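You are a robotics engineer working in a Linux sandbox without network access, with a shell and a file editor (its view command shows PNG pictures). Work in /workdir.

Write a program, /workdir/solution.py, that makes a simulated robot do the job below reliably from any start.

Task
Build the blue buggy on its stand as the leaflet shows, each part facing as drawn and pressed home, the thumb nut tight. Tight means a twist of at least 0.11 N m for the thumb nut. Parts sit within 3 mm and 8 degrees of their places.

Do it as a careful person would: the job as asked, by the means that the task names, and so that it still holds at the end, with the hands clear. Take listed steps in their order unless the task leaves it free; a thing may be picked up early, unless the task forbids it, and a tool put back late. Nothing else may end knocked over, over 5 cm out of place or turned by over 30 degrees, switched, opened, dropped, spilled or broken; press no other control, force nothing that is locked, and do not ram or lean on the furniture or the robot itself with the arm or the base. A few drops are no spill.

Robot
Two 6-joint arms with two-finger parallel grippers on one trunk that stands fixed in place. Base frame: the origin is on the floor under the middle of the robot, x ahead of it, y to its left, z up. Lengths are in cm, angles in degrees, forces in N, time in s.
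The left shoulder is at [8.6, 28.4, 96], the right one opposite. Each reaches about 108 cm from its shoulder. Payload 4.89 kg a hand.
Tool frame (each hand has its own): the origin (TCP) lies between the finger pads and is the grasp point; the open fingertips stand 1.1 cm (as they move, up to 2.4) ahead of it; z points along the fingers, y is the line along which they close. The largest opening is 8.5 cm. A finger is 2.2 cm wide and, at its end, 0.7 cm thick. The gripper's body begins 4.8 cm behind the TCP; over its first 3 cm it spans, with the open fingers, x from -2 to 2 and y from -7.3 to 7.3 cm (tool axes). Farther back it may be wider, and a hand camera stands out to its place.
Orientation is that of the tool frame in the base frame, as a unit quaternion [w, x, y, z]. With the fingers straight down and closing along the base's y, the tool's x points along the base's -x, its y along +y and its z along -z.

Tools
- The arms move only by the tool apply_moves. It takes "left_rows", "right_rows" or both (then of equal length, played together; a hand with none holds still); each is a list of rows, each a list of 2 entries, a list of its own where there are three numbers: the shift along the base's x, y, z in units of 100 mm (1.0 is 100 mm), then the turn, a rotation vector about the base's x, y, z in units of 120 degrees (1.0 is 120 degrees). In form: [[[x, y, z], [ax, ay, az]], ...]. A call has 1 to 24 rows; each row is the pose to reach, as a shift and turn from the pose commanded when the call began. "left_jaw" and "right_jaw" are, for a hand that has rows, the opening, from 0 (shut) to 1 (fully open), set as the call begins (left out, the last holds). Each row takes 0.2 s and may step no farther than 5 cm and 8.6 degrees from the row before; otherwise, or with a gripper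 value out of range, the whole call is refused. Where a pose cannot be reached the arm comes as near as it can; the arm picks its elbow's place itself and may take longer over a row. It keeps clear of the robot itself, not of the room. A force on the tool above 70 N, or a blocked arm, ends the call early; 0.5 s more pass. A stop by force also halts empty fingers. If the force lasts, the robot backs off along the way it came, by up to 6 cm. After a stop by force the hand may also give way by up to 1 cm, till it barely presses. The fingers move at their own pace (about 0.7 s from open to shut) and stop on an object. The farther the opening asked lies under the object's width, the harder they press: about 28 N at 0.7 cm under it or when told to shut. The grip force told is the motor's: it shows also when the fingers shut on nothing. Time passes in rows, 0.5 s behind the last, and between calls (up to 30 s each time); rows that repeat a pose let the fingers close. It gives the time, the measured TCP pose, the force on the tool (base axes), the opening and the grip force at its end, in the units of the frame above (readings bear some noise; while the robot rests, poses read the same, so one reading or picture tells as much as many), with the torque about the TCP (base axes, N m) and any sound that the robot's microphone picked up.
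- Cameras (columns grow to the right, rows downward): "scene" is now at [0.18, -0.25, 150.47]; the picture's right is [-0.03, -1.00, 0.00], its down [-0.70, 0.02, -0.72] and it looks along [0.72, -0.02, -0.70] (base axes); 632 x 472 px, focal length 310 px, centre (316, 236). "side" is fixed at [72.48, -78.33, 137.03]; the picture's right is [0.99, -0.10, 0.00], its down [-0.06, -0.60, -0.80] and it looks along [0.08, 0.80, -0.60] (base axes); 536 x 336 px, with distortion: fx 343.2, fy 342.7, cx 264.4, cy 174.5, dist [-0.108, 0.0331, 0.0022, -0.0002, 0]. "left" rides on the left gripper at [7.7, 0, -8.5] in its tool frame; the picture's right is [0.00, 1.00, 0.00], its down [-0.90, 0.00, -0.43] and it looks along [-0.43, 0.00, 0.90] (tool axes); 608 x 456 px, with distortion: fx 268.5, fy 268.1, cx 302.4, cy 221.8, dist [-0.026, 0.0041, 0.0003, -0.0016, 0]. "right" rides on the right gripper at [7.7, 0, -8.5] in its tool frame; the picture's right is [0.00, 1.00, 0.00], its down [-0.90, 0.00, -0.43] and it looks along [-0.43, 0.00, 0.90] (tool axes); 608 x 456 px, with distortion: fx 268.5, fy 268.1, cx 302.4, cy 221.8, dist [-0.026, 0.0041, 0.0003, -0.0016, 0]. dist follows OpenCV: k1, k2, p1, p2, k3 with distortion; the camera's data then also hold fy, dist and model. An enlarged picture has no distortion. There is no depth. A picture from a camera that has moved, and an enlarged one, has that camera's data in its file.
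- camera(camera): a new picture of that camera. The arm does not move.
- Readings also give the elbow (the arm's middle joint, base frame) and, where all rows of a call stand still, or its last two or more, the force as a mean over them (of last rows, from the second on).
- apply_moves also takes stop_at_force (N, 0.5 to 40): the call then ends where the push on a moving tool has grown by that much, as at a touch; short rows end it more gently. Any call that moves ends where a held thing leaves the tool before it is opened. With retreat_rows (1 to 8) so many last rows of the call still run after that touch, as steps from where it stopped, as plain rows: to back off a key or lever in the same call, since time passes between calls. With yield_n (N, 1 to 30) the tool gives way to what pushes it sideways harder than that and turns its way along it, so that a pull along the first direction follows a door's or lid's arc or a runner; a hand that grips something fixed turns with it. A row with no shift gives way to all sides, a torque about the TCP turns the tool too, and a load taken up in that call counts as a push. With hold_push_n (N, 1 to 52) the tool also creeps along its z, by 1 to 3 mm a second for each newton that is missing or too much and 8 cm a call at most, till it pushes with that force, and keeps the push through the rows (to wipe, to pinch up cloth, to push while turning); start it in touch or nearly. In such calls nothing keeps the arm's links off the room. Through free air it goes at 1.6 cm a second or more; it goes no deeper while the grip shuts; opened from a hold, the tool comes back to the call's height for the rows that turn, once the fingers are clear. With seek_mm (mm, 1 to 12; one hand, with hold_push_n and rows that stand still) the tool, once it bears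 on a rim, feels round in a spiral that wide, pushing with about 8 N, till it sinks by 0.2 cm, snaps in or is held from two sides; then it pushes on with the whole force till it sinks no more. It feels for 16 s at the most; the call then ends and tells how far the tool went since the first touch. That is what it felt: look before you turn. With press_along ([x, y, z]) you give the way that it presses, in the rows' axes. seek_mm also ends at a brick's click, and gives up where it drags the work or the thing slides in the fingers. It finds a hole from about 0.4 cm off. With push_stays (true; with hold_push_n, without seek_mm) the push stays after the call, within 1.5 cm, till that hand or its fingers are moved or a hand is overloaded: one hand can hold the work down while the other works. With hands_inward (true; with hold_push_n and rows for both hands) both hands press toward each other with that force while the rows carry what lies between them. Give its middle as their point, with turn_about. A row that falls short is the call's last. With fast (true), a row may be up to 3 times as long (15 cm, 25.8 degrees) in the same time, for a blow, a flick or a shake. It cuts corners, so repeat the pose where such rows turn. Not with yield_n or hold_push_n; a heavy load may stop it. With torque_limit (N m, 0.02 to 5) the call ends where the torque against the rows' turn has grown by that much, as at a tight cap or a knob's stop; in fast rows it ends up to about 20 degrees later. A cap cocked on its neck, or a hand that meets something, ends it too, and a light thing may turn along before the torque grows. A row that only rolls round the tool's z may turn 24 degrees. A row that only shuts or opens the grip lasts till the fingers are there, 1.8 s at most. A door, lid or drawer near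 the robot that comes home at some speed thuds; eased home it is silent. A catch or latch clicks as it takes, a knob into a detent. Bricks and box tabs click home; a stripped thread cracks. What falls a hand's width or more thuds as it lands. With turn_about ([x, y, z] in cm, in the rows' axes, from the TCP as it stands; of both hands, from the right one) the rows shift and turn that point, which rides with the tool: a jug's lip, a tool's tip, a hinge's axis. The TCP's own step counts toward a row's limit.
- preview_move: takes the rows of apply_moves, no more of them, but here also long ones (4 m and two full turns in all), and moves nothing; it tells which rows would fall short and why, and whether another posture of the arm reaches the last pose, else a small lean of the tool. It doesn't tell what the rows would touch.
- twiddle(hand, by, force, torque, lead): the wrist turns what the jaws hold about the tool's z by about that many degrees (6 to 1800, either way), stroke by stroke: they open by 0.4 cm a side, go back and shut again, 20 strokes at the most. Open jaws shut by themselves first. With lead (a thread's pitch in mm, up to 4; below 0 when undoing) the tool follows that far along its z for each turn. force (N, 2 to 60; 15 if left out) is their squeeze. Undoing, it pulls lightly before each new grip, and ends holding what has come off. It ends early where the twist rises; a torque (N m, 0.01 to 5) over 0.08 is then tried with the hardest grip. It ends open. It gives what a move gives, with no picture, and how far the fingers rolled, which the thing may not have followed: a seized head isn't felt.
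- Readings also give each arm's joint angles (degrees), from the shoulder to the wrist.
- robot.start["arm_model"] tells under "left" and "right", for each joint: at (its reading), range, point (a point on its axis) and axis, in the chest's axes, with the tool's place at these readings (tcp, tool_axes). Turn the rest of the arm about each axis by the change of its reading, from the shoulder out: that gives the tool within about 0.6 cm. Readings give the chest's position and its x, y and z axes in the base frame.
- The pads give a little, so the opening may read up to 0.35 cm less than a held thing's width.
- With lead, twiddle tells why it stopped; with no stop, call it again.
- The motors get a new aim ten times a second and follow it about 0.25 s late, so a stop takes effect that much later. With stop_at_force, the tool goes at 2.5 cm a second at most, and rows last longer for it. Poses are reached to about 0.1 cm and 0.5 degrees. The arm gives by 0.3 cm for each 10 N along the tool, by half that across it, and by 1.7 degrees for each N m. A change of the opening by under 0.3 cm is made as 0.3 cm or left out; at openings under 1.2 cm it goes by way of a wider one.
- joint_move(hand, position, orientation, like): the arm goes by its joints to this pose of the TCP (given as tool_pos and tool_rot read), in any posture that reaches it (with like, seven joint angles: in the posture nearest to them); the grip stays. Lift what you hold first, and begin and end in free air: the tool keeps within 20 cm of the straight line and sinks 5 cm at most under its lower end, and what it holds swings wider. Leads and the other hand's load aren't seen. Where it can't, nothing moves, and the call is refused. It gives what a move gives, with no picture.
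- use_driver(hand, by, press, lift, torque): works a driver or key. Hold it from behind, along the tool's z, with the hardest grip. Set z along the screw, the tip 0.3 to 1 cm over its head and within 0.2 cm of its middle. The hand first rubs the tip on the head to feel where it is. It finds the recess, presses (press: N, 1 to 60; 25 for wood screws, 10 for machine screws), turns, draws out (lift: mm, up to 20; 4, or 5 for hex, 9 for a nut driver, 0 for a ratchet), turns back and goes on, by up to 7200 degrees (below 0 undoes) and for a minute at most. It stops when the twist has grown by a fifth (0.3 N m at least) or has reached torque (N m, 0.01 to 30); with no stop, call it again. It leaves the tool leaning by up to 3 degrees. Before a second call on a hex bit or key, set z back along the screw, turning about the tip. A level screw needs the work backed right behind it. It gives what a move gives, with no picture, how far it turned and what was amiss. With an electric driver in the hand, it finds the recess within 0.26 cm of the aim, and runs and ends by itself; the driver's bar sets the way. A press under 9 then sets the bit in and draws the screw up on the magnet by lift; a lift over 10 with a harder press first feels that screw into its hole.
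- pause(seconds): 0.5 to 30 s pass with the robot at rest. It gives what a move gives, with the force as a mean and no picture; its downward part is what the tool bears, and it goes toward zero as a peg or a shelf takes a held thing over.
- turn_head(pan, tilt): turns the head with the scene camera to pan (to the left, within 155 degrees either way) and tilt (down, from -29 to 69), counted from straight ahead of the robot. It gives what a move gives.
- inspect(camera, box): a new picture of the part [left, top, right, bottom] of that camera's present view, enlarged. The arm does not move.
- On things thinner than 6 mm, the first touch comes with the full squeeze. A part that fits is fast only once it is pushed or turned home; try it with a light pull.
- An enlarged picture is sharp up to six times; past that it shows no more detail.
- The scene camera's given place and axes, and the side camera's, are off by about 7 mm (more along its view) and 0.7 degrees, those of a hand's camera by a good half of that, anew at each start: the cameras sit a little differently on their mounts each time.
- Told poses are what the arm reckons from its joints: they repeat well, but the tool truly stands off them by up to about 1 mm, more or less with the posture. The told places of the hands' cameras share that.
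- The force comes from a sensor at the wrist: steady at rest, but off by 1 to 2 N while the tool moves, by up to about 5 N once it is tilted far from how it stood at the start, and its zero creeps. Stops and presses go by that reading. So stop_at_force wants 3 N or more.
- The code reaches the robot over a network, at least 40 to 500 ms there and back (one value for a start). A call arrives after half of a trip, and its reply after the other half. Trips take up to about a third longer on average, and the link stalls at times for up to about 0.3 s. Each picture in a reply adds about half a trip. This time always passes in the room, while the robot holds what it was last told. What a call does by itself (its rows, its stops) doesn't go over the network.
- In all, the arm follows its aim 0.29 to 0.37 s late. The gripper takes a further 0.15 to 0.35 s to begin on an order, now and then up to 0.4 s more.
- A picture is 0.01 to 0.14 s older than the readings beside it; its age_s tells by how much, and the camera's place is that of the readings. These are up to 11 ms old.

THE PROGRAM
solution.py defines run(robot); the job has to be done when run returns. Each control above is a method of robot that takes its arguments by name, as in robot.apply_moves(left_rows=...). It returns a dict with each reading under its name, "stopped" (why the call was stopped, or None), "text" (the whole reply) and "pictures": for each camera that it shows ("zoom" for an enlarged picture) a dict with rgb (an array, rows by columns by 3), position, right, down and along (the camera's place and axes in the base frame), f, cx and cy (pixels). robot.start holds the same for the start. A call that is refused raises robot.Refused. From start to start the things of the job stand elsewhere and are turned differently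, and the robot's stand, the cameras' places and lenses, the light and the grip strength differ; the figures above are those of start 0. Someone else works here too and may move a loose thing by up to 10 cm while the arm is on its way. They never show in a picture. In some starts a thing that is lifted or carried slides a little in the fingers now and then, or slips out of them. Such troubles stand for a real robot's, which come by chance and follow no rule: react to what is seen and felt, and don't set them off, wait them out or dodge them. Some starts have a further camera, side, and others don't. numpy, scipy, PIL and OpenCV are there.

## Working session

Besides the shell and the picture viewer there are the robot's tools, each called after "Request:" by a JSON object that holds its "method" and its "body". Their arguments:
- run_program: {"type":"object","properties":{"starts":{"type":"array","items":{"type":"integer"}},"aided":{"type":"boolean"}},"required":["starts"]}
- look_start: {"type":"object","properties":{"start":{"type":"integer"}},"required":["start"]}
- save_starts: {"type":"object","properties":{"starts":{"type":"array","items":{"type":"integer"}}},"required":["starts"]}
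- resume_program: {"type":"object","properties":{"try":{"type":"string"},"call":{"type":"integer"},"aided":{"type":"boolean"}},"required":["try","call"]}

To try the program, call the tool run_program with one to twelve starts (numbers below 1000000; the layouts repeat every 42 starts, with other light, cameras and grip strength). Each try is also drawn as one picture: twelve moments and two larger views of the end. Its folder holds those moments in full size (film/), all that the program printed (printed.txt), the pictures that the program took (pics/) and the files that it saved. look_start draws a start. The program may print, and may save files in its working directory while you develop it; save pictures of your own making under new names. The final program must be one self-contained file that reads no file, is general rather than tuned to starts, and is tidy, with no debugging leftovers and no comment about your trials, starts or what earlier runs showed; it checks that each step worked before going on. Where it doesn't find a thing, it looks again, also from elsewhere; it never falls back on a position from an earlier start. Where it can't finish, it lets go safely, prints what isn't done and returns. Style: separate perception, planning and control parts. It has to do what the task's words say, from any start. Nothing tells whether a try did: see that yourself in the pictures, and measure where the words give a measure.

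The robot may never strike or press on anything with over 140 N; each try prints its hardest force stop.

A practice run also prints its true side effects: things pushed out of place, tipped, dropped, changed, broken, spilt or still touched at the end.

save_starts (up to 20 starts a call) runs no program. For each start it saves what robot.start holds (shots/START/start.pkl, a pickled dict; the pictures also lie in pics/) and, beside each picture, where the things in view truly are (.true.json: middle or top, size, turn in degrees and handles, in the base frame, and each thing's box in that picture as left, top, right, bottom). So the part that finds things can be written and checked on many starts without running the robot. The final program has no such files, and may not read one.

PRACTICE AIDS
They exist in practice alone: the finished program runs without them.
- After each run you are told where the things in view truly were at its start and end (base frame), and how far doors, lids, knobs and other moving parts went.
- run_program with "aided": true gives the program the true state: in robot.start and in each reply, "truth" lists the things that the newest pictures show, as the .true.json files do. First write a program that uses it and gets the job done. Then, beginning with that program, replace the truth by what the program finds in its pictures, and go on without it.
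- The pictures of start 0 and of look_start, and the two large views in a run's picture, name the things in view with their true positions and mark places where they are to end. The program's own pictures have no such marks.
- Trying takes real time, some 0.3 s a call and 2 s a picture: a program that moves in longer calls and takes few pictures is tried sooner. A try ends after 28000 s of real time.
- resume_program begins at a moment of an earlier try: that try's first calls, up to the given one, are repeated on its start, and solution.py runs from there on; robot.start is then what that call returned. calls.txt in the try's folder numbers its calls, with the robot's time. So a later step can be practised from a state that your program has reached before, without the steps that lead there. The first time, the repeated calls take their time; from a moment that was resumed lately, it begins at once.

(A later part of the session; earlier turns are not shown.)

```bash
cd /workdir && cat dev/models0.py dev/dims.py dev/paints0.py dev/data.py dev/sheet.py
```

```text
PAINTS=['table','card','pink','black','white','silver','red','orange','yellow','green','teal','blue','wood','gold']
class P(dict):
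    def __call__(s,k,v): return s.setdefault(k,v)
def chassis(p):
    L,W=10,5
    c1,c2=p('c1',3.8),p('c2',9.3); t=p('t',.3)
    pts=[(x,s*y,z) for x,y in((-L,c1),(-c2,W),(L,W)) for s in(1,-1) for z in(0,-t)]
    o=[Solid(np.array(pts,float),'blue')]
    for s in(1,-1):
        o+=walls((p('cr0',-.57),p('cr1',6.4)),(s*p('cry0',2.5),s*p('cry1',4.98)),(0,p('crz',.66)),p('crw',.25),'black')
        o+=walls(about(p('lx',-8.5),p('lh',.55)),about(s*p('ly',3.8),p('lh',.55)),(0,p('lz',1.)),p('lw',.23),'black')
        for x in(p('sx0',-4.6),p('sx1',-2.8)):
            o+=[lathe(2,(x,s*p('sy',2.45)),[(p('sr',.3),0),(p('sr',.3),p('sz',.7))],'white',16),lathe(2,(x,s*p('sy',2.45)),[(p('pr',.14),p('sz',.7)),(p('pr',.14),p('pz0',1.05)),(p('pr1',.07),p('pz',1.3))],'white',16)]
    o+=[box(about(p('snx',-8.5),p('snt',.13)),about(0,p('snw',.53)),(0,p('snz',.85)),'black')]
    o+=[box(about(p('rx',.5),p('rt',.13)),about(0,p('rw',.79)),(p('rbz',.33),p('rz',1.17)),'black'),box(about(p('rx',.5),p('rbt',.43)),about(0,p('rbw',1.)),(0,p('rbz',.33)),'black')]
    px=p('px',3.9)
    o+=[box(about(px,p('ph',.5)),about(0,p('ph',.5)),(0,p('poz',2.7)),'black'),box(about(px,p('ph2',.4)),about(0,p('ph2',.4)),(p('poz',2.7),p('poz2',2.85)),'black'),
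        lathe(2,(px,0),[(p('br',.25),p('poz2',2.85)),(p('br',.25),p('bz0',3.85)),(p('br1',.17),p('bz',4.))],'silver',16)]
    bx=p('bx',8.3)
    o+=walls(about(bx,p('bh',1.22)),about(0,p('bw',3.03)),(0,p('bzz',1.17)),p('bt',.22),'black')
    o+=[box(about(bx,p('rh',1.1)),(p('ry0',-3.12),p('ry1',-2.95)),(0,p('rzz',1.2)),'red')]
    o+=[box((p('w0',-4.2),p('w1',-3.2)),(p('w2',3.2),p('w3',4.65)),decal(0),'white')]
    my=p('my',3.8)
    o+=[box(about(bx,p('mt',.1)),about(s*my,p('ml',.35)),decal(0),'white') for s in(1,-1)]+[box((bx+s*p('mt',.1),bx+s*p('ml',.35)),about(-my,p('mt',.1)),decal(0),'white') for s in(1,-1)]
    return o
def motor(p): # right motor; origin on the shaft's axis, in the gearbox's middle plane
    w,h=p('w',.93),p('h',1.1); g0=p('g0',-2.6)
    return [box((g0,p('g1',1.)),about(0,w),about(0,h),'yellow',.08),
        box((p('c0',-4.75),g0),about(0,p('cw',.76)),about(0,p('ch',1.)),'silver',.5),
        box((p('s0',-4.95),g0),about(0,p('sw',.87)),about(0,p('sh',.3)),'white',.05),
        box((p('e0',-5.3),p('e1',-4.8)),about(0,p('ew',.72)),about(0,p('eh',.95)),'black',.2),
        lathe(1,(0,0),[(p('r',.27),-w),(p('r',.27),p('y1',-2.1)),(p('r1',.17),p('y2',-2.25))],'white',16)]
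def wheel(p): # right wheel; its outer face looks along -y
    w=p('w',1.)
    return [lathe(1,(0,0),[(p('r0',2.6),-w),(p('r',2.77),-p('w1',.8)),(p('r',2.77),p('w1',.8)),(p('r0',2.6),w)],'black',32),
        lathe(1,(0,0),[(p('rr',2.05),z) for z in decal(-w,-1)],'yellow',32),lathe(1,(0,0),[(p('rr',2.05),z) for z in decal(w,1)],'yellow',32)]
def clamp(p):
    l,w,h,q=p('l',4.7),p('w',1.),p('h',.4),p('q',.53)
    return [box((-w,w),(s*q,s*l),(-h,h),'white') for s in(1,-1)]+[box((s*q,s*w),(-q,q),(-h,h),'white') for s in(1,-1)]
def nut(p):
    return [lathe(2,(0,0),[(p('r',1.18),p('z0',-.5)),(p('r',1.18),.5)],'red',24),lathe(2,(0,0),[(p('r1',.7),p('z1',-1.)),(p('r1',.7),p('z0',-.5))],'red'),lathe(2,(0,0),[(p('rh',.26),z) for z in decal(.5)],'black',16)]
def lamp(p): # origin at the head's centre, lens to -x
    x=p('sx',0.1)
    return [lathe(0,(0,0),[(p('r0',.76),-.7),(p('r',.8),p('x1',.3)),(p('r1',.6),p('x2',.85))],'white'),lathe(0,(0,0),[(p('l0',.65),-.7),(p('l1',.45),p('x0',-.85))],'yellow'),
        box(about(x,p('f',.55)),about(0,p('fy',.55)),(p('z1',-1.25),p('z0',-.75)),'white',.03),box(about(x,p('s',.3)),about(0,p('sy',.3)),(p('z2',-2.),p('z1',-1.25)),'white')]
def battery(p):
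    w,l,h=p('w',.95),p('l',2.75),p('h',1.4)
    return [box((-w,w),(-l,l),(-h,h),'orange',.2),box(about(0,p('cw',.96)),(p('c0',-2.85),p('c1',-2.55)),(p('c2',.1),p('c3',1.41)),'red',.12),
        box(decal(-w,-1),about(p('ly',0),p('ll',2.15)),about(p('lz',0),p('lh',.95)),'white'),
        box(about(0,.085),about(p('m',2.),.29),decal(h),'white'),box(about(0,.085),about(-p('m',2.),.29),decal(h),'white')]+[box((s*.085,s*.29),about(-p('m',2.),.085),decal(h),'white') for s in(1,-1)]
def receiver(p):
    w,l,h=p('w',.7),p('l',1.3),p('h',.75)
    return [box((-w,w),(-l,l),(-h,h),'black',.08),box(about(0,p('hw',.125)),about(0,p('hl',.76)),(p('hz',-1.),-h),'black'),
        box(about(0,p('lw',.5)),(p('l0',-1.05),p('l1',.65)),decal(h),'white'),box(about(0,p('lw',.5)),(p('l1',.65),p('l2',1.05)),decal(h),'orange')]+[box(about(0,.032),about(.254*k,.032),(p('pz',-1.6),p('hz',-1.)),'gold') for k in np.arange(6)-2.5]
def sensor(p): # origin in the board's middle
    t=.08; l,h=p('l',2.25),p('h',1.); o=[box((-t,t),(-l,l),(-h,h),'teal'),box((t,p('bx',.23)),about(0,p('bl',1.7)),(p('b0',-.6),p('b1',.6)),'black')]
    for s in(1,-1):
        c=(s*p('cy',1.3),p('cz',0.)); o+=[lathe(0,c,[(p('r',.8),-t),(p('r',.8),p('x',-1.28))],'silver'),lathe(0,c,[(p('r1',.65),z) for z in decal(p('x',-1.28),-1)],'black')]
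    x=p('px',0)
    return o+[box(about(x,.125),about(0,p('hl',.51)),(p('hz',-1.3),-h),'black')]+[box(about(x,.032),about(.254*k,.032),(p('pz',-1.95),p('hz',-1.3)),'gold') for k in np.arange(4)-1.5]
def controller(p): # origin in the middle of the board's top
    w,l=p('w',2.1),p('l',2.8)
    o=[box((-w,w),(-l,l),(-.16,0),'green'),box(about(p('x0',-1.8),.125),(p('a0',-1.5),p('a1',1.55)),(0,p('z',.85)),'black'),box(about(p('x1',1.8),.125),(p('b0',-2.05),p('b1',2.05)),(0,p('z',.85)),'black'),
       box(about(p('ux',0),p('uw',.46)),(p('u0',1.65),p('u1',3.)),(0,p('uz',.6)),'silver'),box(about(p('cx',0),p('cw',.3)),(p('c0',-1.7),p('c1',.85)),(0,p('cz',.5)),'black'),lathe(2,(p('kx',1.),p('ky',1.)),[(.22,0),(.22,p('kz',.6))],'black',12)]
    return o+[lathe(2,(s*p('hx',.9),t*p('hy',2.45)),[(.16,z) for z in decal(0)],'black',12) for s in(1,-1) for t in(1,-1)]
def shield(p): # origin in the middle of the board's top
    w,l=p('w',2.1),p('l',2.6)
    o=[box((-w,w),(-l,l),(-.16,0),'red'),box(about(p('hx',0),p('hw',1.1)),(p('h0',-.35),p('h1',1.6)),(0,p('hz',1.1)),'black'),
       box(about(0,p('tw',1.25)),(p('t0',-2.35),p('t1',-1.6)),(0,p('tz0',.6)),'blue'),box(about(0,p('tw',1.25)),(p('t0',-2.35),p('t2',-1.85)),(p('tz0',.6),p('tz',.9)),'blue')]
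    o+=[lathe(2,(s*p('kx',1.),p('ky',-1.)),[(.22,0),(.22,p('kz',.7))],'black',12) for s in(1,-1)]
    for x,n,k in((-p('px',1.8),12,'a'),(p('px',1.8),16,'b')):
        o+=[box(about(x,.125),about(p(k,-.2),n*.127),(p('z0',-.41),-.16),'black'),box(about(x,.032),about(p(k,-.2),n*.127-.095),(p('z1',-1.),p('z0',-.41)),'gold')]
    return o
import sys,os,json; sys.path.insert(0,'/workdir/dev')
from sheet import *
for f in('00_head','05_geometry','20_views'): exec(open(f'/workdir/src/{f}.py').read())
exec(open('/workdir/dev/models0.py').read())
np.set_printoptions(precision=2,suppress=True,linewidth=200)
def overlay(v,items,k=1):
    im=gam(v.rgb.astype(np.uint8)).copy()
    for sh,T in items:
        _,pts,_,w=sh.contour(apply(inverse(T),v.eye),1500)
        for (a,b) in v.project(apply(T,pts)): cv2.circle(im,(int(a*16+8),int(b*16+8)),10,(0,255,0),-1,cv2.LINE_AA,4)
    return im
def fitdims(fn,p,groups,spreads=(.15,.1,.06,.04,.03,.03),cams=(),sig=.15,spacing=.08):
    """groups: list of [views, pose]; cams: cameras whose error is free"""
    fn(p); keys=list(p); p0=dict(p); n=len(keys); N=n+6*len(groups)+6*len(cams)
    for sp in spreads:
        sh=Shape(fn(p),spacing); dC=[]
        for k in keys:
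            q=P(p); q[k]+=1e-4; dC.append((np.concatenate([s.corners for s in fn(q)])-sh.corners)/1e-4)
        dC=np.array(dC); H=[]
        for g,(views,T) in enumerate(groups):
            for v in views:
                h=find_edges(v,sh,T,2.5*sp,most=1500)
                e,a=sh.edge_ends[h.index],sh.edge_along[h.index]
                J=np.zeros((len(e),N)); J[:,:n]=np.einsum('knd,nd->nk',dC[:,e[:,0]]*(1-a)+dC[:,e[:,1]]*a,h.normals@T[:3,:3])
                J[:,n+6*g:n+6*g+6]=h.levers
                if v.camera in cams:
                    c=n+6*len(groups)+6*cams.index(v.camera); R=v.pose[:3,:3]
                    J[:,c:c+3]=-h.normals@R; J[:,c+3:c+6]=-(h.levers[:,3:]+np.cross(T[:3,3]-v.eye,h.normals))@R
                h.levers=J; H.append(h)
        J=np.concatenate([h.levers for h in H]); x=np.zeros(N)
        for nar in np.linspace(1,.6,6)*sp:
            o,t=np.concatenate([h.match(x,nar) for h in H],axis=1)
            A=(J.T*t)@J/.1**2+np.diag([1/sig**2]*n+[1.]*(N-n)); b=J.T@(t*o)/.1**2; b[:n]+=np.array([p0[k]-p[k] for k in keys])/sig**2
            x=np.linalg.solve(A,b)
        for k,d in zip(keys,x): p[k]+=d
        for g,G in enumerate(groups): G[1]=twisted(G[1],x[n+6*g:n+6*g+6])
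        for c,C in enumerate(cams): C.error=C.error@twisted(np.eye(4),x[n+6*len(groups)+6*c:][:6])
    sd=np.sqrt(np.diag(np.linalg.inv(A)))
    print(fn.__name__,' '.join(f'{k}={p[k]:.3f}'+('?' if s>.04 else '') for k,s in zip(keys,sd)),'| match %.2f rms %.3f'%(t.sum()/sum(h.weights.sum() for h in H),np.sqrt((t*(o-J@x)**2).sum()/t.sum())))
    return Shape(fn(p),spacing)
def loadp(n):
    f=f'/workdir/dev/p_{n}.json'; return P(json.load(open(f))) if os.path.exists(f) else P()
def savep(n,p): json.dump(p,open(f'/workdir/dev/p_{n}.json','w'))
def _pc(rgb,sc,sh,sl):
    r,g,b=np.array(rgb)/128; t=r+g+b+.25; a,bb=(r-g)/t,(r+g-2*b)/2/t
    return (np.degrees(np.arctan2(bb,a)),np.hypot(a,bb),np.log(t/3.25),sc,sh,sl)
PAINT_COLOURS=dict(table=_pc((120,120,120),.015,.015,.2),card=_pc((135,102,68),.03,.015,.3),pink=_pc((160,105,125),.04,.03,.35),black=_pc((40,40,42),.03,.03,.35),white=_pc((180,180,177),.02,.02,.2),silver=_pc((140,135,130),.3,.3,3),
 red=_pc((140,25,22),.1,.04,.4),orange=_pc((185,95,28),.06,.03,.35),yellow=_pc((170,135,22),.06,.03,.4),green=_pc((30,105,58),.06,.04,.4),teal=_pc((35,110,122),.06,.03,.4),blue=_pc((30,75,140),.08,.03,.4),wood=_pc((190,150,100),.03,.02,.3),gold=_pc((160,122,50),.06,.03,.4))
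if os.path.exists('/workdir/dev/paints.json'): PAINT_COLOURS.update(json.load(open('/workdir/dev/paints.json')))
exec(open('/workdir/dev/dims.py').read()); exec(open('/workdir/dev/paints0.py').read()); exec(open('/workdir/src/22_search.py').read())
import time
RUNS=['009_start0','010_start6','010_start9','010_start15','010_start22']
def bundle(fits,T,cams):
    """fits: (view, Fit) found with the cameras' present errors"""
    rel=[(v,inverse(v.pose)@f.pose,v.pose[:3,:3],f.information) for v,f in fits]
    def res(x):
        r=[x[6:].reshape(-1,6)[:,:3].ravel()/.4,x[6:].reshape(-1,6)[:,3:].ravel()/.008]
        for v,L,R,I in rel:
            k=cams.index(v.camera); d=twist_between(twisted(T,x[:6]),v.told@twisted(np.eye(4),x[6+6*k:12+6*k])@L)
            cov=np.linalg.inv(I+1e-3*np.eye(6))+np.diag([.03**2]*3+[.002**2]*3)
            r.append(np.linalg.solve(np.linalg.cholesky(cov),d))
        return np.concatenate(r)
    s=least_squares(res,np.zeros(6+6*len(cams)),loss='soft_l1',f_scale=2)
    for k,c in enumerate(cams): c.error=twisted(np.eye(4),s.x[6+6*k:12+6*k])
    return twisted(T,s.x[:6]),s
def dataset(run):
    S=load(run); C={h:Camera() for h in('left','right','scene')}
    for s in S: s['v']=View(s['pic'],C[s['hand']])
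    for h in C: learn_white([s['v'] for s in S if s['hand']==h and s['name'][:2] in('ch','C','L','R')])
    f=f'/workdir/dev/cal_{run}.pkl'
    if os.path.exists(f):
        T,E=pickle.load(open(f,'rb'))
        for h in C: C[h].error=E[h]
        return S,C,T
    w=np.mean([t['centre'] for t in S[0]['truth'] if 'wheel' in t['name']],0); c=np.array([78.3+5*round((w[0]-86)/5),5*round(w[1]/5),78.7])
    sh=Shape(chassis(loadp('chassis')),.15); F=Finder(sh,.3); fits=[]
    for s in S:
        if s['name'][:3] in('ch_','C'):
            f_=F.find([s['v']],c+sh.middle,2.5 if s['hand']=='scene' else 1.5,np.array([turn(Z,a) for a in(-2,0,2)]),[78.4],3); fits.append((s['v'],f_))
    print([round(f_.edges,2) for _,f_ in fits])
    T,s=bundle(fits,pose(c),list(C.values()))
    print(run,T[:3,3]-c,rotvec(T[:3,:3]),[(C[h].error[:3,3],rotvec(C[h].error[:3,:3])) for h in C],np.abs(s.fun).max().round(1))
    for v,_ in fits: print('   ',twist_between(T,refine([v],sh,T,.1).pose)*[1,1,1,57,57,57],end='')
    print()
    pickle.dump((T,{h:C[h].error for h in C}),open(f,'wb')); return S,C,T
def groups(S):
    """(name, truth, views)"""
    out=[]; L=[s for s in S if s['hand']!='scene' and s['name'][:2] not in('ch','ca')]
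    for i in range(0,len(L),3):
        n=L[i]['name'].split('_')[0]; v=L[i+1]['v']
        t=min([t for t in S[0]['truth'] if t['name'].endswith(n)],key=lambda t:norm(v.project(np.array(t['centre']))-v.size/2))
        out.append(({'pack':'battery'}.get(n,n),t,[s['v'] for s in L[i:i+3]]))
    return out
import sys,pickle,glob,numpy as np,cv2
def load(run): return pickle.load(open(glob.glob(f'/workdir/runs/{run}*/shots.pkl')[0],'rb'))
def sheet(ims,cols=2,out='/workdir/v.png',labels=None):
    H=max(i.shape[0] for i in ims); W=max(i.shape[1] for i in ims)
    rows=(len(ims)+cols-1)//cols; o=np.zeros((rows*H,cols*W,3),np.uint8)
    for k,i in enumerate(ims):
        i=np.ascontiguousarray(i).copy()
        if i.ndim==2: i=np.dstack([i]*3)
        if labels: cv2.putText(i,str(labels[k]),(4,16),0,.55,(255,255,0),1,cv2.LINE_AA)
        o[k//cols*H:k//cols*H+i.shape[0],k%cols*W:k%cols*W+i.shape[1]]=i
    cv2.imwrite(out,o[...,::-1])
def gam(i,g=.7): return (255*(i/255.)**g).astype(np.uint8)
if __name__=='__main__':
    S=load(sys.argv[1])
    if len(sys.argv)==2: print([(i,s['name']) for i,s in enumerate(S)])
    else:
        ids=[int(x) for x in sys.argv[3:]]
        sheet([gam(S[i]['pic']['rgb']) for i in ids],int(sys.argv[2]),labels=[f"{i} {S[i]['name']}" for i in ids])
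```

```bash
cd /workdir && cat dev/kin0.py dev/lib0.py dev/t2.py; cat stats.py; python3 dev/sheet.py 009_start0; python3 dev/sheet.py 005; python3 dev/sheet.py 007
```

```text
def unit(v):
    v=np.asarray(v,float); return v/np.linalg.norm(v)
def axis_rot(axis,deg):
    x,y,z=axis; a=np.radians(deg); c,s=np.cos(a),np.sin(a); t=1-c
    return np.array([[t*x*x+c,t*x*y-s*z,t*x*z+s*y],[t*x*y+s*z,t*y*y+c,t*y*z-s*x],[t*x*z-s*y,t*y*z+s*x,t*z*z+c]])
def swing(axis,a,b):
    a=a-axis*(a@axis); b=b-axis*(b@axis)
    return np.degrees(np.arctan2(axis@np.cross(a,b),a@b))
def cone(axis,a,b,value):
    """angles t with (rot(axis,t) a).b = value"""
    k=(a@axis)*(b@axis); A=a@b-k; B=np.cross(axis,a)@b; r=np.hypot(A,B)
    if abs(value-k)>r: return []
    m=np.degrees(np.arctan2(B,A)); d=np.degrees(np.arccos((value-k)/r))
    return [m+d,m-d]
class Kin:
    def __init__(s,model,chest):
        k=[0,1,3,4,5,6]
        s.at=np.array(model['at'])[k]; s.range=np.array(model['range'])[k]
        s.P=np.array(model['point'])[k]+chest; s.A=np.array([unit(model['axis'][i]) for i in k])
        s.tcp=np.array(model['tcp'])+chest
        u,_,vt=np.linalg.svd(np.array(model['tool_axes']).T); s.R0=u@vt
        s.W=s.P[5]+s.A[5]*((s.P[4]-s.P[5])@s.A[5])
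        s.Wt=s.R0.T@(s.W-s.tcp)
    def fk(s,q):
        R=np.eye(3); t=np.zeros(3); pts=[]
        for P,A,d in zip(s.P,s.A,np.array(q)-s.at):
            pts.append(R@P+t); r=axis_rot(A,d); t=R@(P-r@P)+t; R=R@r
        return R@s.tcp+t,R@s.R0,np.array(pts)
    def ik_all(s,p,R):
        P,A=s.P,s.A; h=A[1]; W=p+R@s.Wt; D=R@s.R0.T; out=[]
        for d0 in cone(A[0],h,W-P[0],h@(s.W-P[0])):
            R0=axis_rot(A[0],d0); E=R0.T@D
            for d4 in cone(A[4],A[5],h,h@E@A[5]):
                R4=axis_rot(A[4],d4)
                d5=swing(A[5],E.T@h,R4.T@h)
                M=E@axis_rot(A[5],-d5)@R4.T
                tot=swing(h,A[4],M@A[4])
                T=R0.T@(W-P[0])+P[0]-M@(s.W-P[3])-P[1]; T=T-h*(T@h)
                u=P[2]-P[1]; u=u-h*(u@h); v=P[3]-P[2]; v=v-h*(v@h)
                for d2 in cone(A[2],v,u,(T@T-u@u-v@v)/2):
                    d1=swing(h,u+axis_rot(A[2],d2)@v,T)
                    d3=(tot-d1-d2*(A[2]@h))*(A[3]@h)
                    q=s.at+[d0,d1,d2,d3,d4,d5]; mid=s.range.mean(1)
                    q=(q-mid+180)%360-180+mid
                    if np.all(q>=s.range[:,0]) and np.all(q<=s.range[:,1]): out.append(q)
        return out
    def ik(s,p,R):
        for q in s.ik_all(np.array(p,float),R):
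            if q[4]>0 and abs(q[0])<100: return q
import numpy as np, pickle
from scipy.spatial.transform import Rotation as Rot
def Rz(a): return Rot.from_euler('z',a,degrees=True).as_matrix()
def Ry(a): return Rot.from_euler('y',a,degrees=True).as_matrix()
def Rx(a): return Rot.from_euler('x',a,degrees=True).as_matrix()
DOWN=np.diag([-1.,1,-1])
def q2R(q): return Rot.from_quat([q[1],q[2],q[3],q[0]]).as_matrix()
CAMP=np.array([7.7,0,-8.5]); CAMA=np.array([-0.4305,0,0.9026])
class Bot:
    def __init__(s,robot):
        s.r=robot; s.last=robot.start; s.cmd={}; s.shots=[]
        for h in('left','right'): s.sync(h)
    def pose(s,h): return np.array(s.last[h+'_tool_pos']),q2R(s.last[h+'_tool_rot'])
    def sync(s,h): s.cmd[h]=s.pose(h)
    def goto(s,h,p,R=None,jaw=None,step=4.5,ang=8,**kw):
        while True:
            p0,R0=s.cmd[h]
            if R is None: R=R0
            d=np.array(p,float)-p0; rv=Rot.from_matrix(R@R0.T).as_rotvec(degrees=True)
            n=max(1,int(np.ceil(max(np.linalg.norm(d)/step,np.linalg.norm(rv)/ang))))
            m=min(n,24)
            rows=[[list(d*k/n/10),list(rv*k/n/120)] for k in range(1,m+1)]
            a={h+'_rows':rows}
            if jaw is not None: a[h+'_jaw']=jaw
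            s.last=s.r.apply_moves(**a,**kw)
            s.cmd[h]=(p0+d*m/n,Rot.from_rotvec(rv*m/n,degrees=True).as_matrix()@R0)
            if s.last['stopped']:
                print('stopped',s.last['stopped']); s.sync(h); return s.last
            if m==n:
                e=np.linalg.norm(s.pose(h)[0]-s.cmd[h][0])
                if e>0.3: print('short',h,p,e)
                return s.last
    def view(s,h,t,dist,R,name,half=None,jaw=None):
        t=np.array(t,float)
        p=t-R@CAMA*dist-R@CAMP
        s.goto(h,p,R,jaw=jaw)
        return s.snap(h,name,half,dist)
    def snap(s,h,name,half=None,dist=None,c=(302,222)):
        if half is None: r=s.r.camera(camera=h); pic=r['pictures'][h]
        else:
            w=half*268.5/dist if dist else half
            r=s.r.inspect(camera=h,box=[int(c[0]-w),int(c[1]-w*.75),int(c[0]+w),int(c[1]+w*.75)]); pic=r['pictures']['zoom']
        s.shots.append(dict(name=name,hand=h,pic=pic,tool=s.pose(h),truth=r.get('truth'),gap=s.last[h+'_finger_gap']))
        return r
    def save(s): pickle.dump(s.shots,open('shots.pkl','wb'))
def viewR(az,tilt): return Rz(az)@Ry(-tilt)@DOWN
def tour(b,h,K,items):
    for name,t,half,dist,views in items:
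        for az,tilt in views:
            R=viewR(az,tilt); p=np.array(t,float)-R@CAMA*dist-R@CAMP
            if p[2]<85: 
                dist2=dist+(85-p[2])/-(R@CAMA)[2]
            else: dist2=dist
            p=np.array(t,float)-R@CAMA*dist2-R@CAMP
            q=K.ik(p,R)
            if q is None or q[2]<8: print('skip',name,az,tilt); continue
            follow(b,h,K,q)
            b.view(h,t,dist2,R,f'{name}_{az}_{tilt}',half)
def follow(b,h,K,q):
    q0=K.ik(*b.cmd[h]); 
    n=int(np.ceil(max(np.abs(q-q0).sum()/7.5,np.linalg.norm(K.fk(q)[0]-b.cmd[h][0])/4)))
    P=[K.fk(q0+(q-q0)*k/n)[:2] for k in range(1,n+1)]
    for i in range(0,n,20):
        p0,R0=b.cmd[h]
        rows=[[list((p-p0)/10),list(Rot.from_matrix(R@R0.T).as_rotvec(degrees=True)/120)] for p,R in P[i:i+20]]
        b.last=b.r.apply_moves(**{h+'_rows':rows}); b.cmd[h]=P[min(i+19,n-1)]
        if b.last['stopped'] or np.linalg.norm(b.pose(h)[0]-b.cmd[h][0])>.5: print(b.last['text']); b.sync(h); return
import time
def run(robot):
    t0=time.time()
    b=Bot(robot); st=robot.start
    K={h:Kin(st['arm_model'][h],np.array(st['chest position'])) for h in('left','right')}
    park={'left':[55,48,106],'right':[55,-48,106]}
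    for h in K: follow(b,h,K[h],K[h].ik(park[h],DOWN))
    robot.turn_head(pan=0,tilt=42)
    r=robot.camera(camera='scene'); p=r['pictures']['scene']
    b.shots.append(dict(name='scene',hand='scene',pic=p,truth=r['truth']))
    def px(X):
        d=np.array(X)-p['position']; z=d@p['along']
        return np.array([d@p['right'],d@p['down']])/z*p['f']+[p['cx'],p['cy']],p['f']/z
    T={}
    for t in r['truth']: T.setdefault(t['name'],[]).append(t['centre'])
    w=np.mean(T['buggy wheel'],0); cx=78.3+5*round((w[0]-86)/5); cy=5*round(w[1]/5)
    for n,X,hw in(('C',[cx,cy,76],22),('L',[cx,cy+22,75],24),('R',[cx,cy-22,75],24)):
        c,k=px(X); w=hw*k
        r=robot.inspect(camera='scene',box=[int(c[0]-w),int(c[1]-.75*w),int(c[0]+w),int(c[1]+.75*w)])
        b.shots.append(dict(name=n,hand='scene',pic=r['pictures']['zoom'],truth=r['truth']))
    for h,s in(('right',1),('left',-1)):
        tour(b,h,K[h],[('ch',[cx-1,cy,79],11,28,[(s*100,15),(s*30,35),(s*10,0),(-s*50,20)])])
        items=[]; flip=0
        for n in T:
            for c in T[n]:
                if (cy-c[1])*s>4 and 'card' not in n and 'chassis' not in n and 'stand' not in n:
                    V=[(s*(20+a),10) for a in (-60,0,60)][::1 if flip else -1]; flip^=1
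                    items.append((n.split()[-1],c,6.5 if 'clamp' in n else 5.5,24,V))
        tour(b,h,K[h],items)
        tour(b,h,K[h],[('card',[cx-2,cy-20*s,75],18,36,[(s*60,10),(0,10)])])
        follow(b,h,K[h],K[h].ik(park[h],DOWN))
    b.save(); print('real',time.time()-t0,len(b.shots))
import pickle,json,glob,os,collections
D=collections.defaultdict(list)
for s in sorted(int(x) for x in os.listdir('shots')):
    seen={}
    for f in glob.glob(f'shots/{s}/pics/*.true.json'):
        for t in json.load(open(f))['things']:
            seen[(t['name'],tuple(t['centre']))]=t
    for (n,c),t in seen.items(): D[n].append((s,t))
for n,l in D.items():
    print(n, l[0][1]['size'], set(k for _,t in l for k in t))
    print('  '+' | '.join(f"{s}:{t['centre']} {t['yaw']:.0f} {t['tilt']}" for s,t in l).replace(', ',','))
[(0, 'scene'), (1, 'C'), (2, 'L'), (3, 'R'), (4, 'ch_100_15'), (5, 'ch_30_35'), (6, 'ch_10_0'), (7, 'ch_-50_20'), (8, 'motor_80_10'), (9, 'motor_20_10'), (10, 'motor_-40_10'), (11, 'wheel_-40_10'), (12, 'wheel_20_10'), (13, 'wheel_80_10'), (14, 'lamp_80_10'), (15, 'lamp_20_10'), (16, 'lamp_-40_10'), (17, 'nut_-40_10'), (18, 'nut_20_10'), (19, 'nut_80_10'), (20, 'pack_80_10'), (21, 'pack_20_10'), (22, 'pack_-40_10'), (23, 'shield_-40_10'), (24, 'shield_20_10'), (25, 'shield_80_10'), (26, 'receiver_80_10'), (27, 'receiver_20_10'), (28, 'receiver_-40_10'), (29, 'card_60_10'), (30, 'card_0_10'), (31, 'ch_-100_15'), (32, 'ch_-30_35'), (33, 'ch_-10_0'), (34, 'ch_50_20'), (35, 'motor_-80_10'), (36, 'motor_-20_10'), (37, 'motor_40_10'), (38, 'clamp_40_10'), (39, 'clamp_-20_10'), (40, 'clamp_-80_10'), (41, 'wheel_-80_10'), (42, 'wheel_-20_10'), (43, 'wheel_40_10'), (44, 'lamp_40_10'), (45, 'lamp_-20_10'), (46, 'lamp_-80_10'), (47, 'controller_-80_10'), (48, 'controller_-20_10'),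 (49, 'controller_40_10'), (50, 'sensor_40_10'), (51, 'sensor_-20_10'), (52, 'sensor_-80_10'), (53, 'card_-60_10'), (54, 'card_0_10')]
[(0, 'ch-6_0_20'), (1, 'ch0_0_20'), (2, 'ch7_0_20'), (3, 'ch-6_90_20'), (4, 'ch0_90_20'), (5, 'ch7_90_20'), (6, 'ch-6_175_-25'), (7, 'ch0_175_-25'), (8, 'ch7_175_-25'), (9, 'ch_175_-25'), (10, 'ch_90_30'), (11, 'ch_0_30'), (12, 'motor_90_20'), (13, 'motor_0_20'), (14, 'wheel_175_-25'), (15, 'wheel_90_20'), (16, 'wheel_0_20'), (17, 'lamp_175_-25'), (18, 'lamp_90_20'), (19, 'lamp_0_20'), (20, 'nut_175_-25'), (21, 'nut_90_20'), (22, 'nut_0_20'), (23, 'pack_175_-25'), (24, 'pack_90_20'), (25, 'pack_0_20'), (26, 'shield_90_20'), (27, 'shield_0_20'), (28, 'receiver_90_20'), (29, 'receiver_0_20'), (30, 'card_175_-25'), (31, 'card_0_20'), (32, 'motorL_-90_20'), (33, 'motorL_0_20'), (34, 'clampL_-90_20'), (35, 'clampL_0_20'), (36, 'wheelL_175_-25'), (37, 'wheelL_-90_20'), (38, 'wheelL_0_20'), (39, 'lampL_-90_20'), (40, 'lampL_0_20'), (41, 'controllerL_-90_20'), (42, 'controllerL_0_20'), (43, 'sensorL_175_-25'), (44, 'sensorL_-90_20'), (45, 'sensorL_0_20'), (46, 'cardL_175_-25'), (47, 'cardL_0_20')]
[(0, 'leaf'), (1, 'leaf'), (2, 'leaf'), (3, 'leaf'), (4, 'leaf'), (5, 'leaf'), (6, 'leaf'), (7, 'f1'), (8, 'fz1'), (9, 'f0.8'), (10, 'fz0.8'), (11, 'f0.65'), (12, 'fz0.65'), (13, 'f0.5'), (14, 'fz0.5'), (15, 'f0.3'), (16, 'fz0.3'), (17, 'f0.17'), (18, 'fz0.17'), (19, 'f0'), (20, 'fz0'), (21, 'grip1_0'), (22, 'grip1_90'), (23, 'grip0.3_0'), (24, 'grip0.3_90'), (25, 'grip0_0'), (26, 'grip0_90')]
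```

View /workdir/start0/pics/000_scene.png

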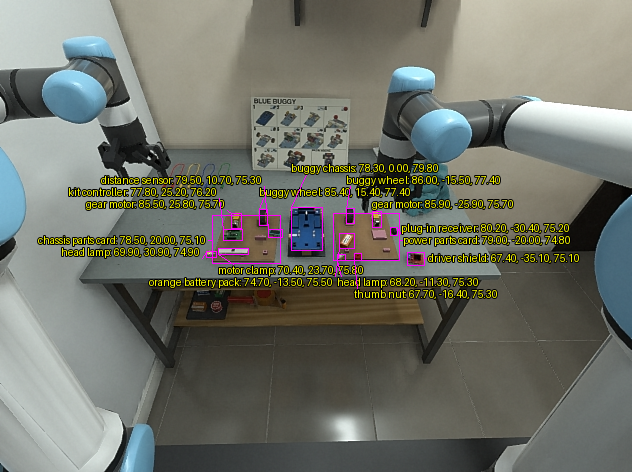

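```bash
cd /workdir && python3 dev/sheet.py 007 3 1 2 3 4 5 6
```

```text
(no output)
```

View /workdir/v.png

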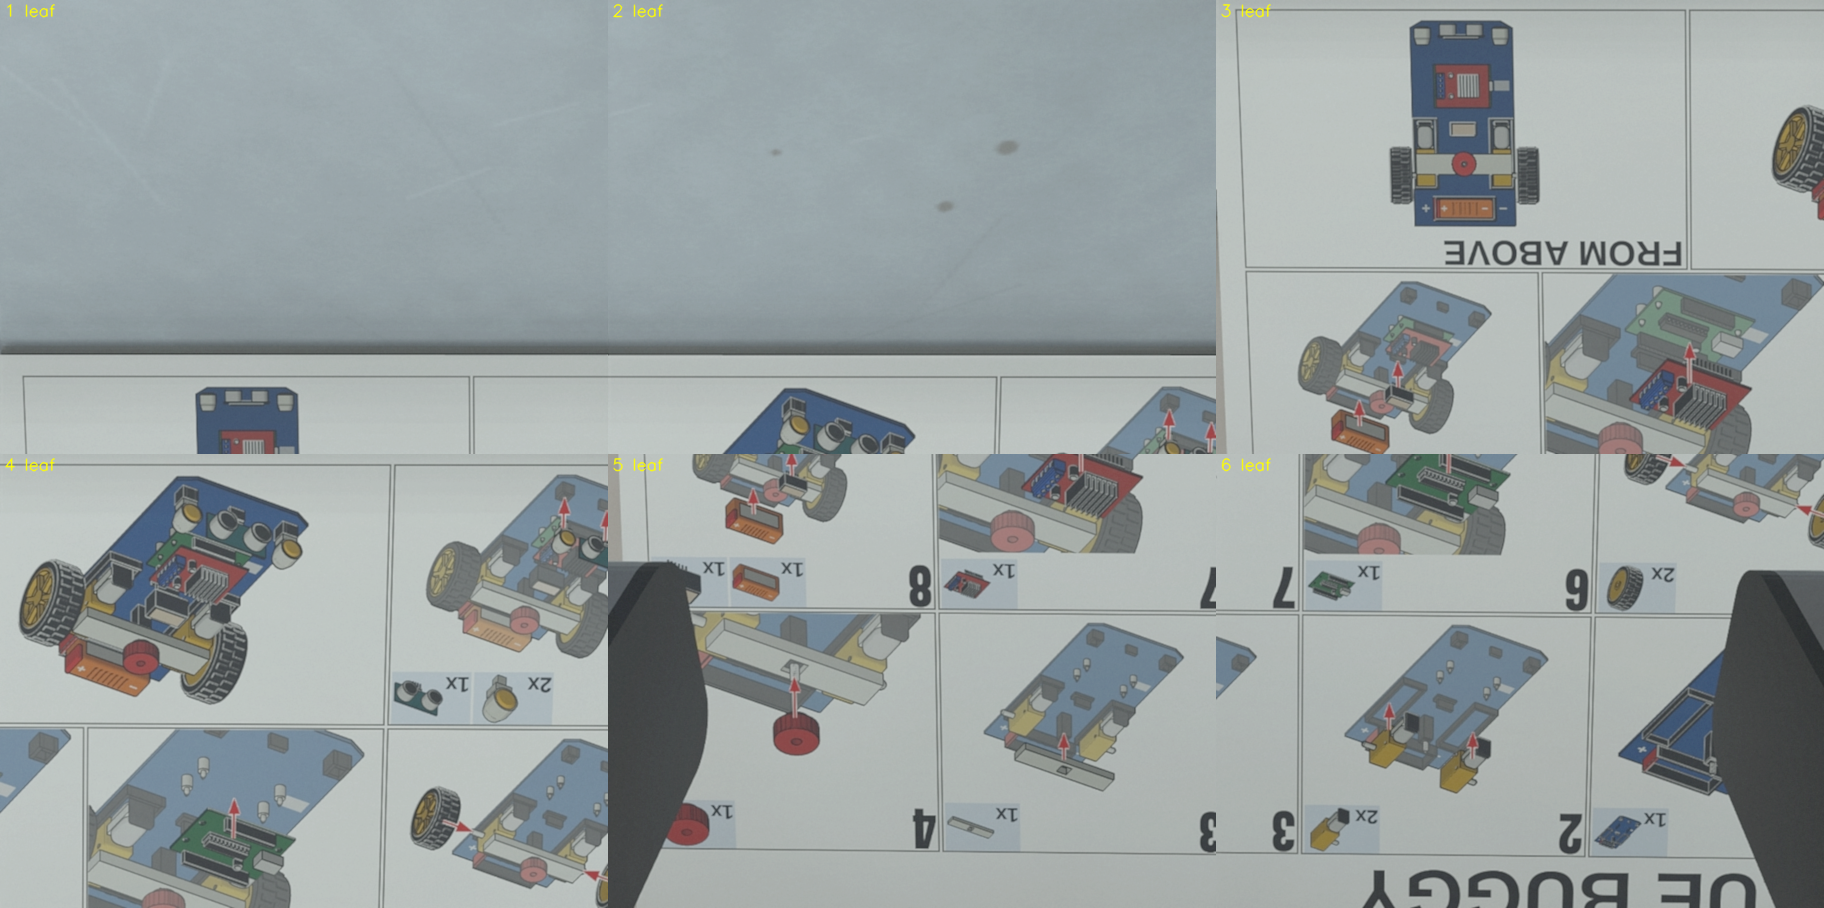

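```bash
cd /workdir && python3 dev/sheet.py 005 3 12 13 14 15 16 17 18 19 21
```

```text
(no output)
```

View /workdir/v.png

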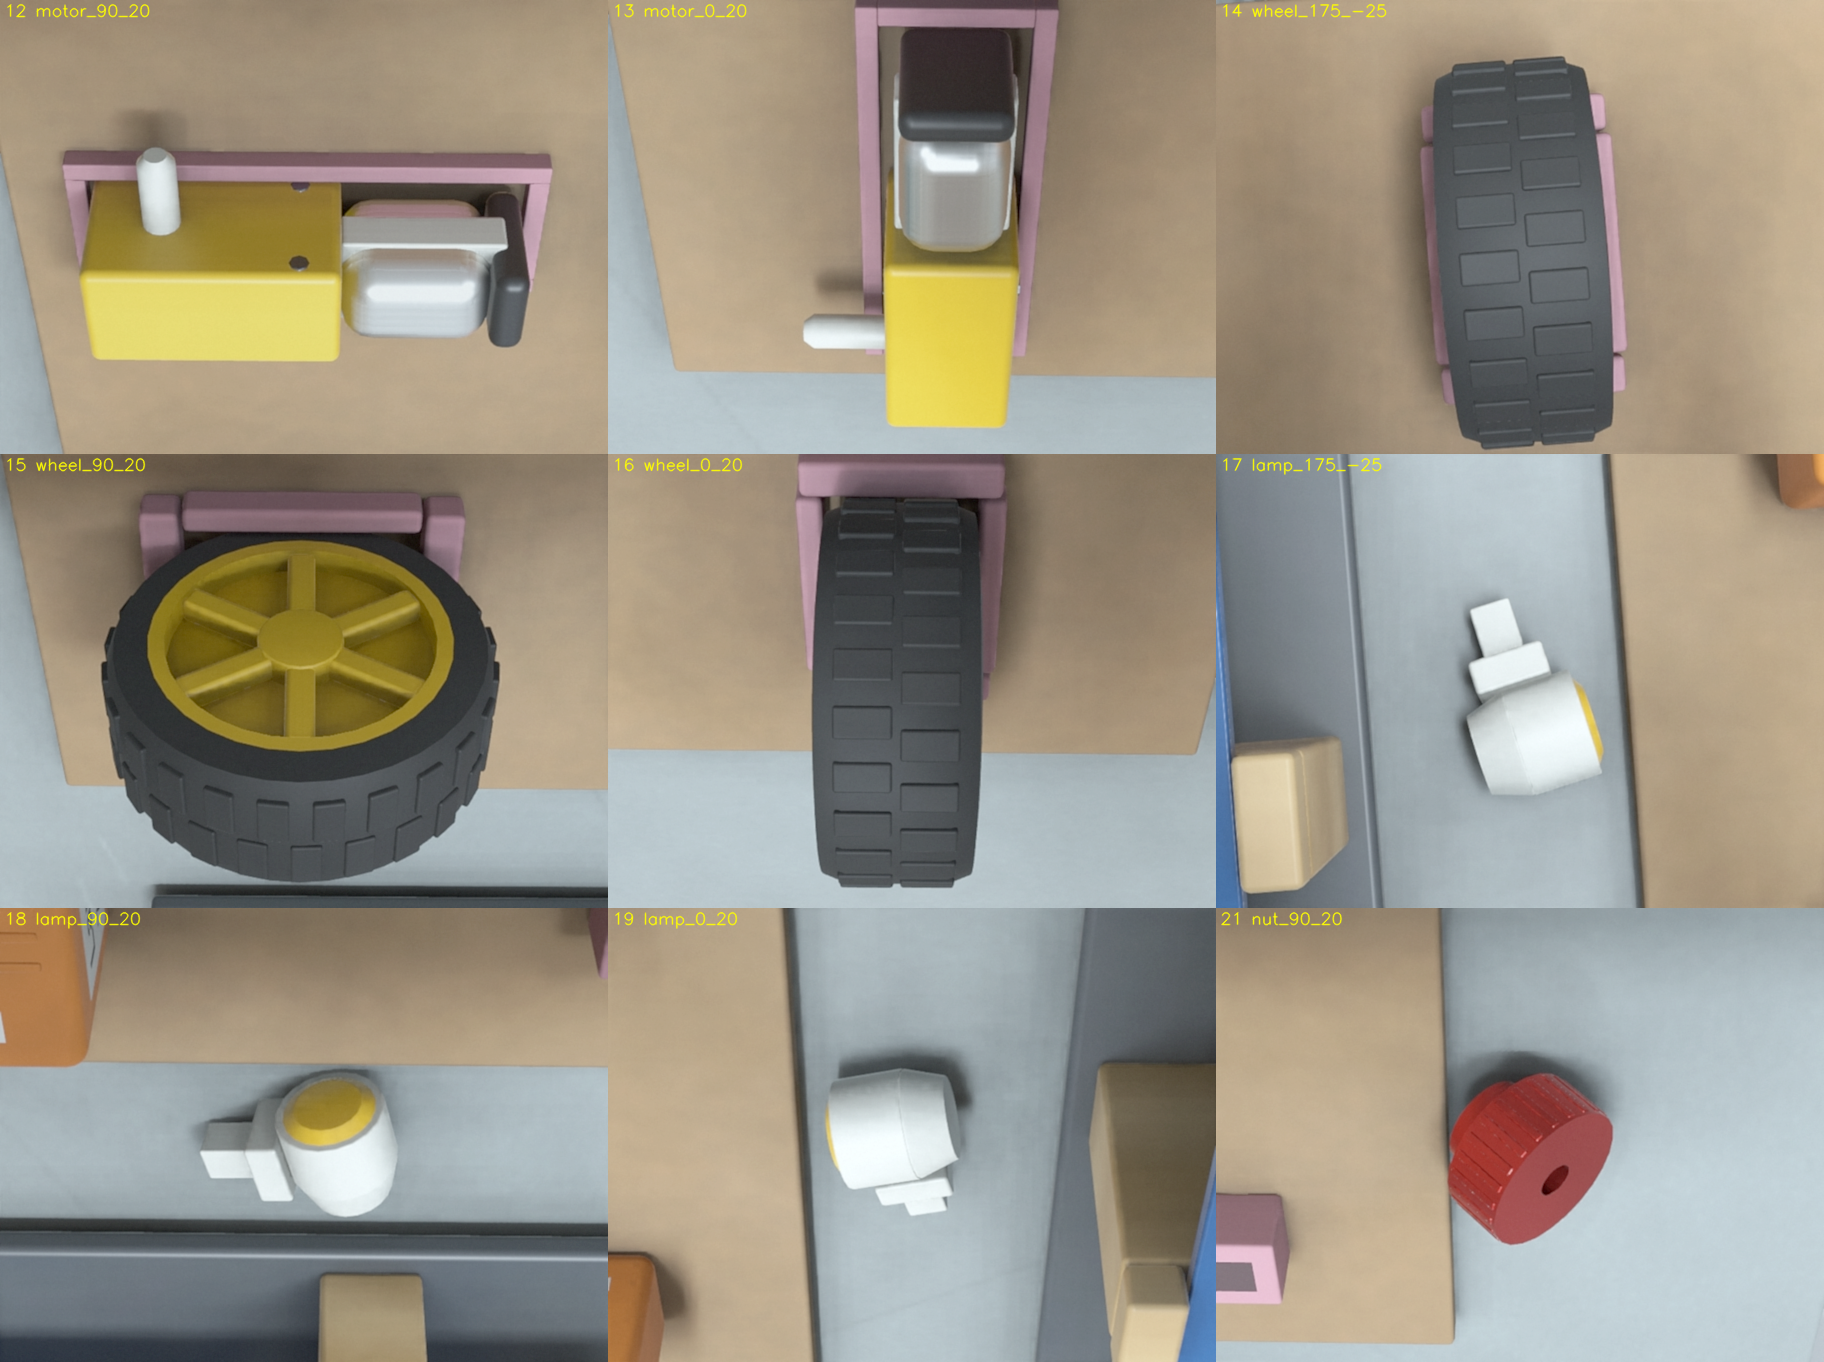

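```bash
cd /workdir && python3 dev/sheet.py 005 3 24 25 26 27 28 29 41 42 44
```

```text
(no output)
```

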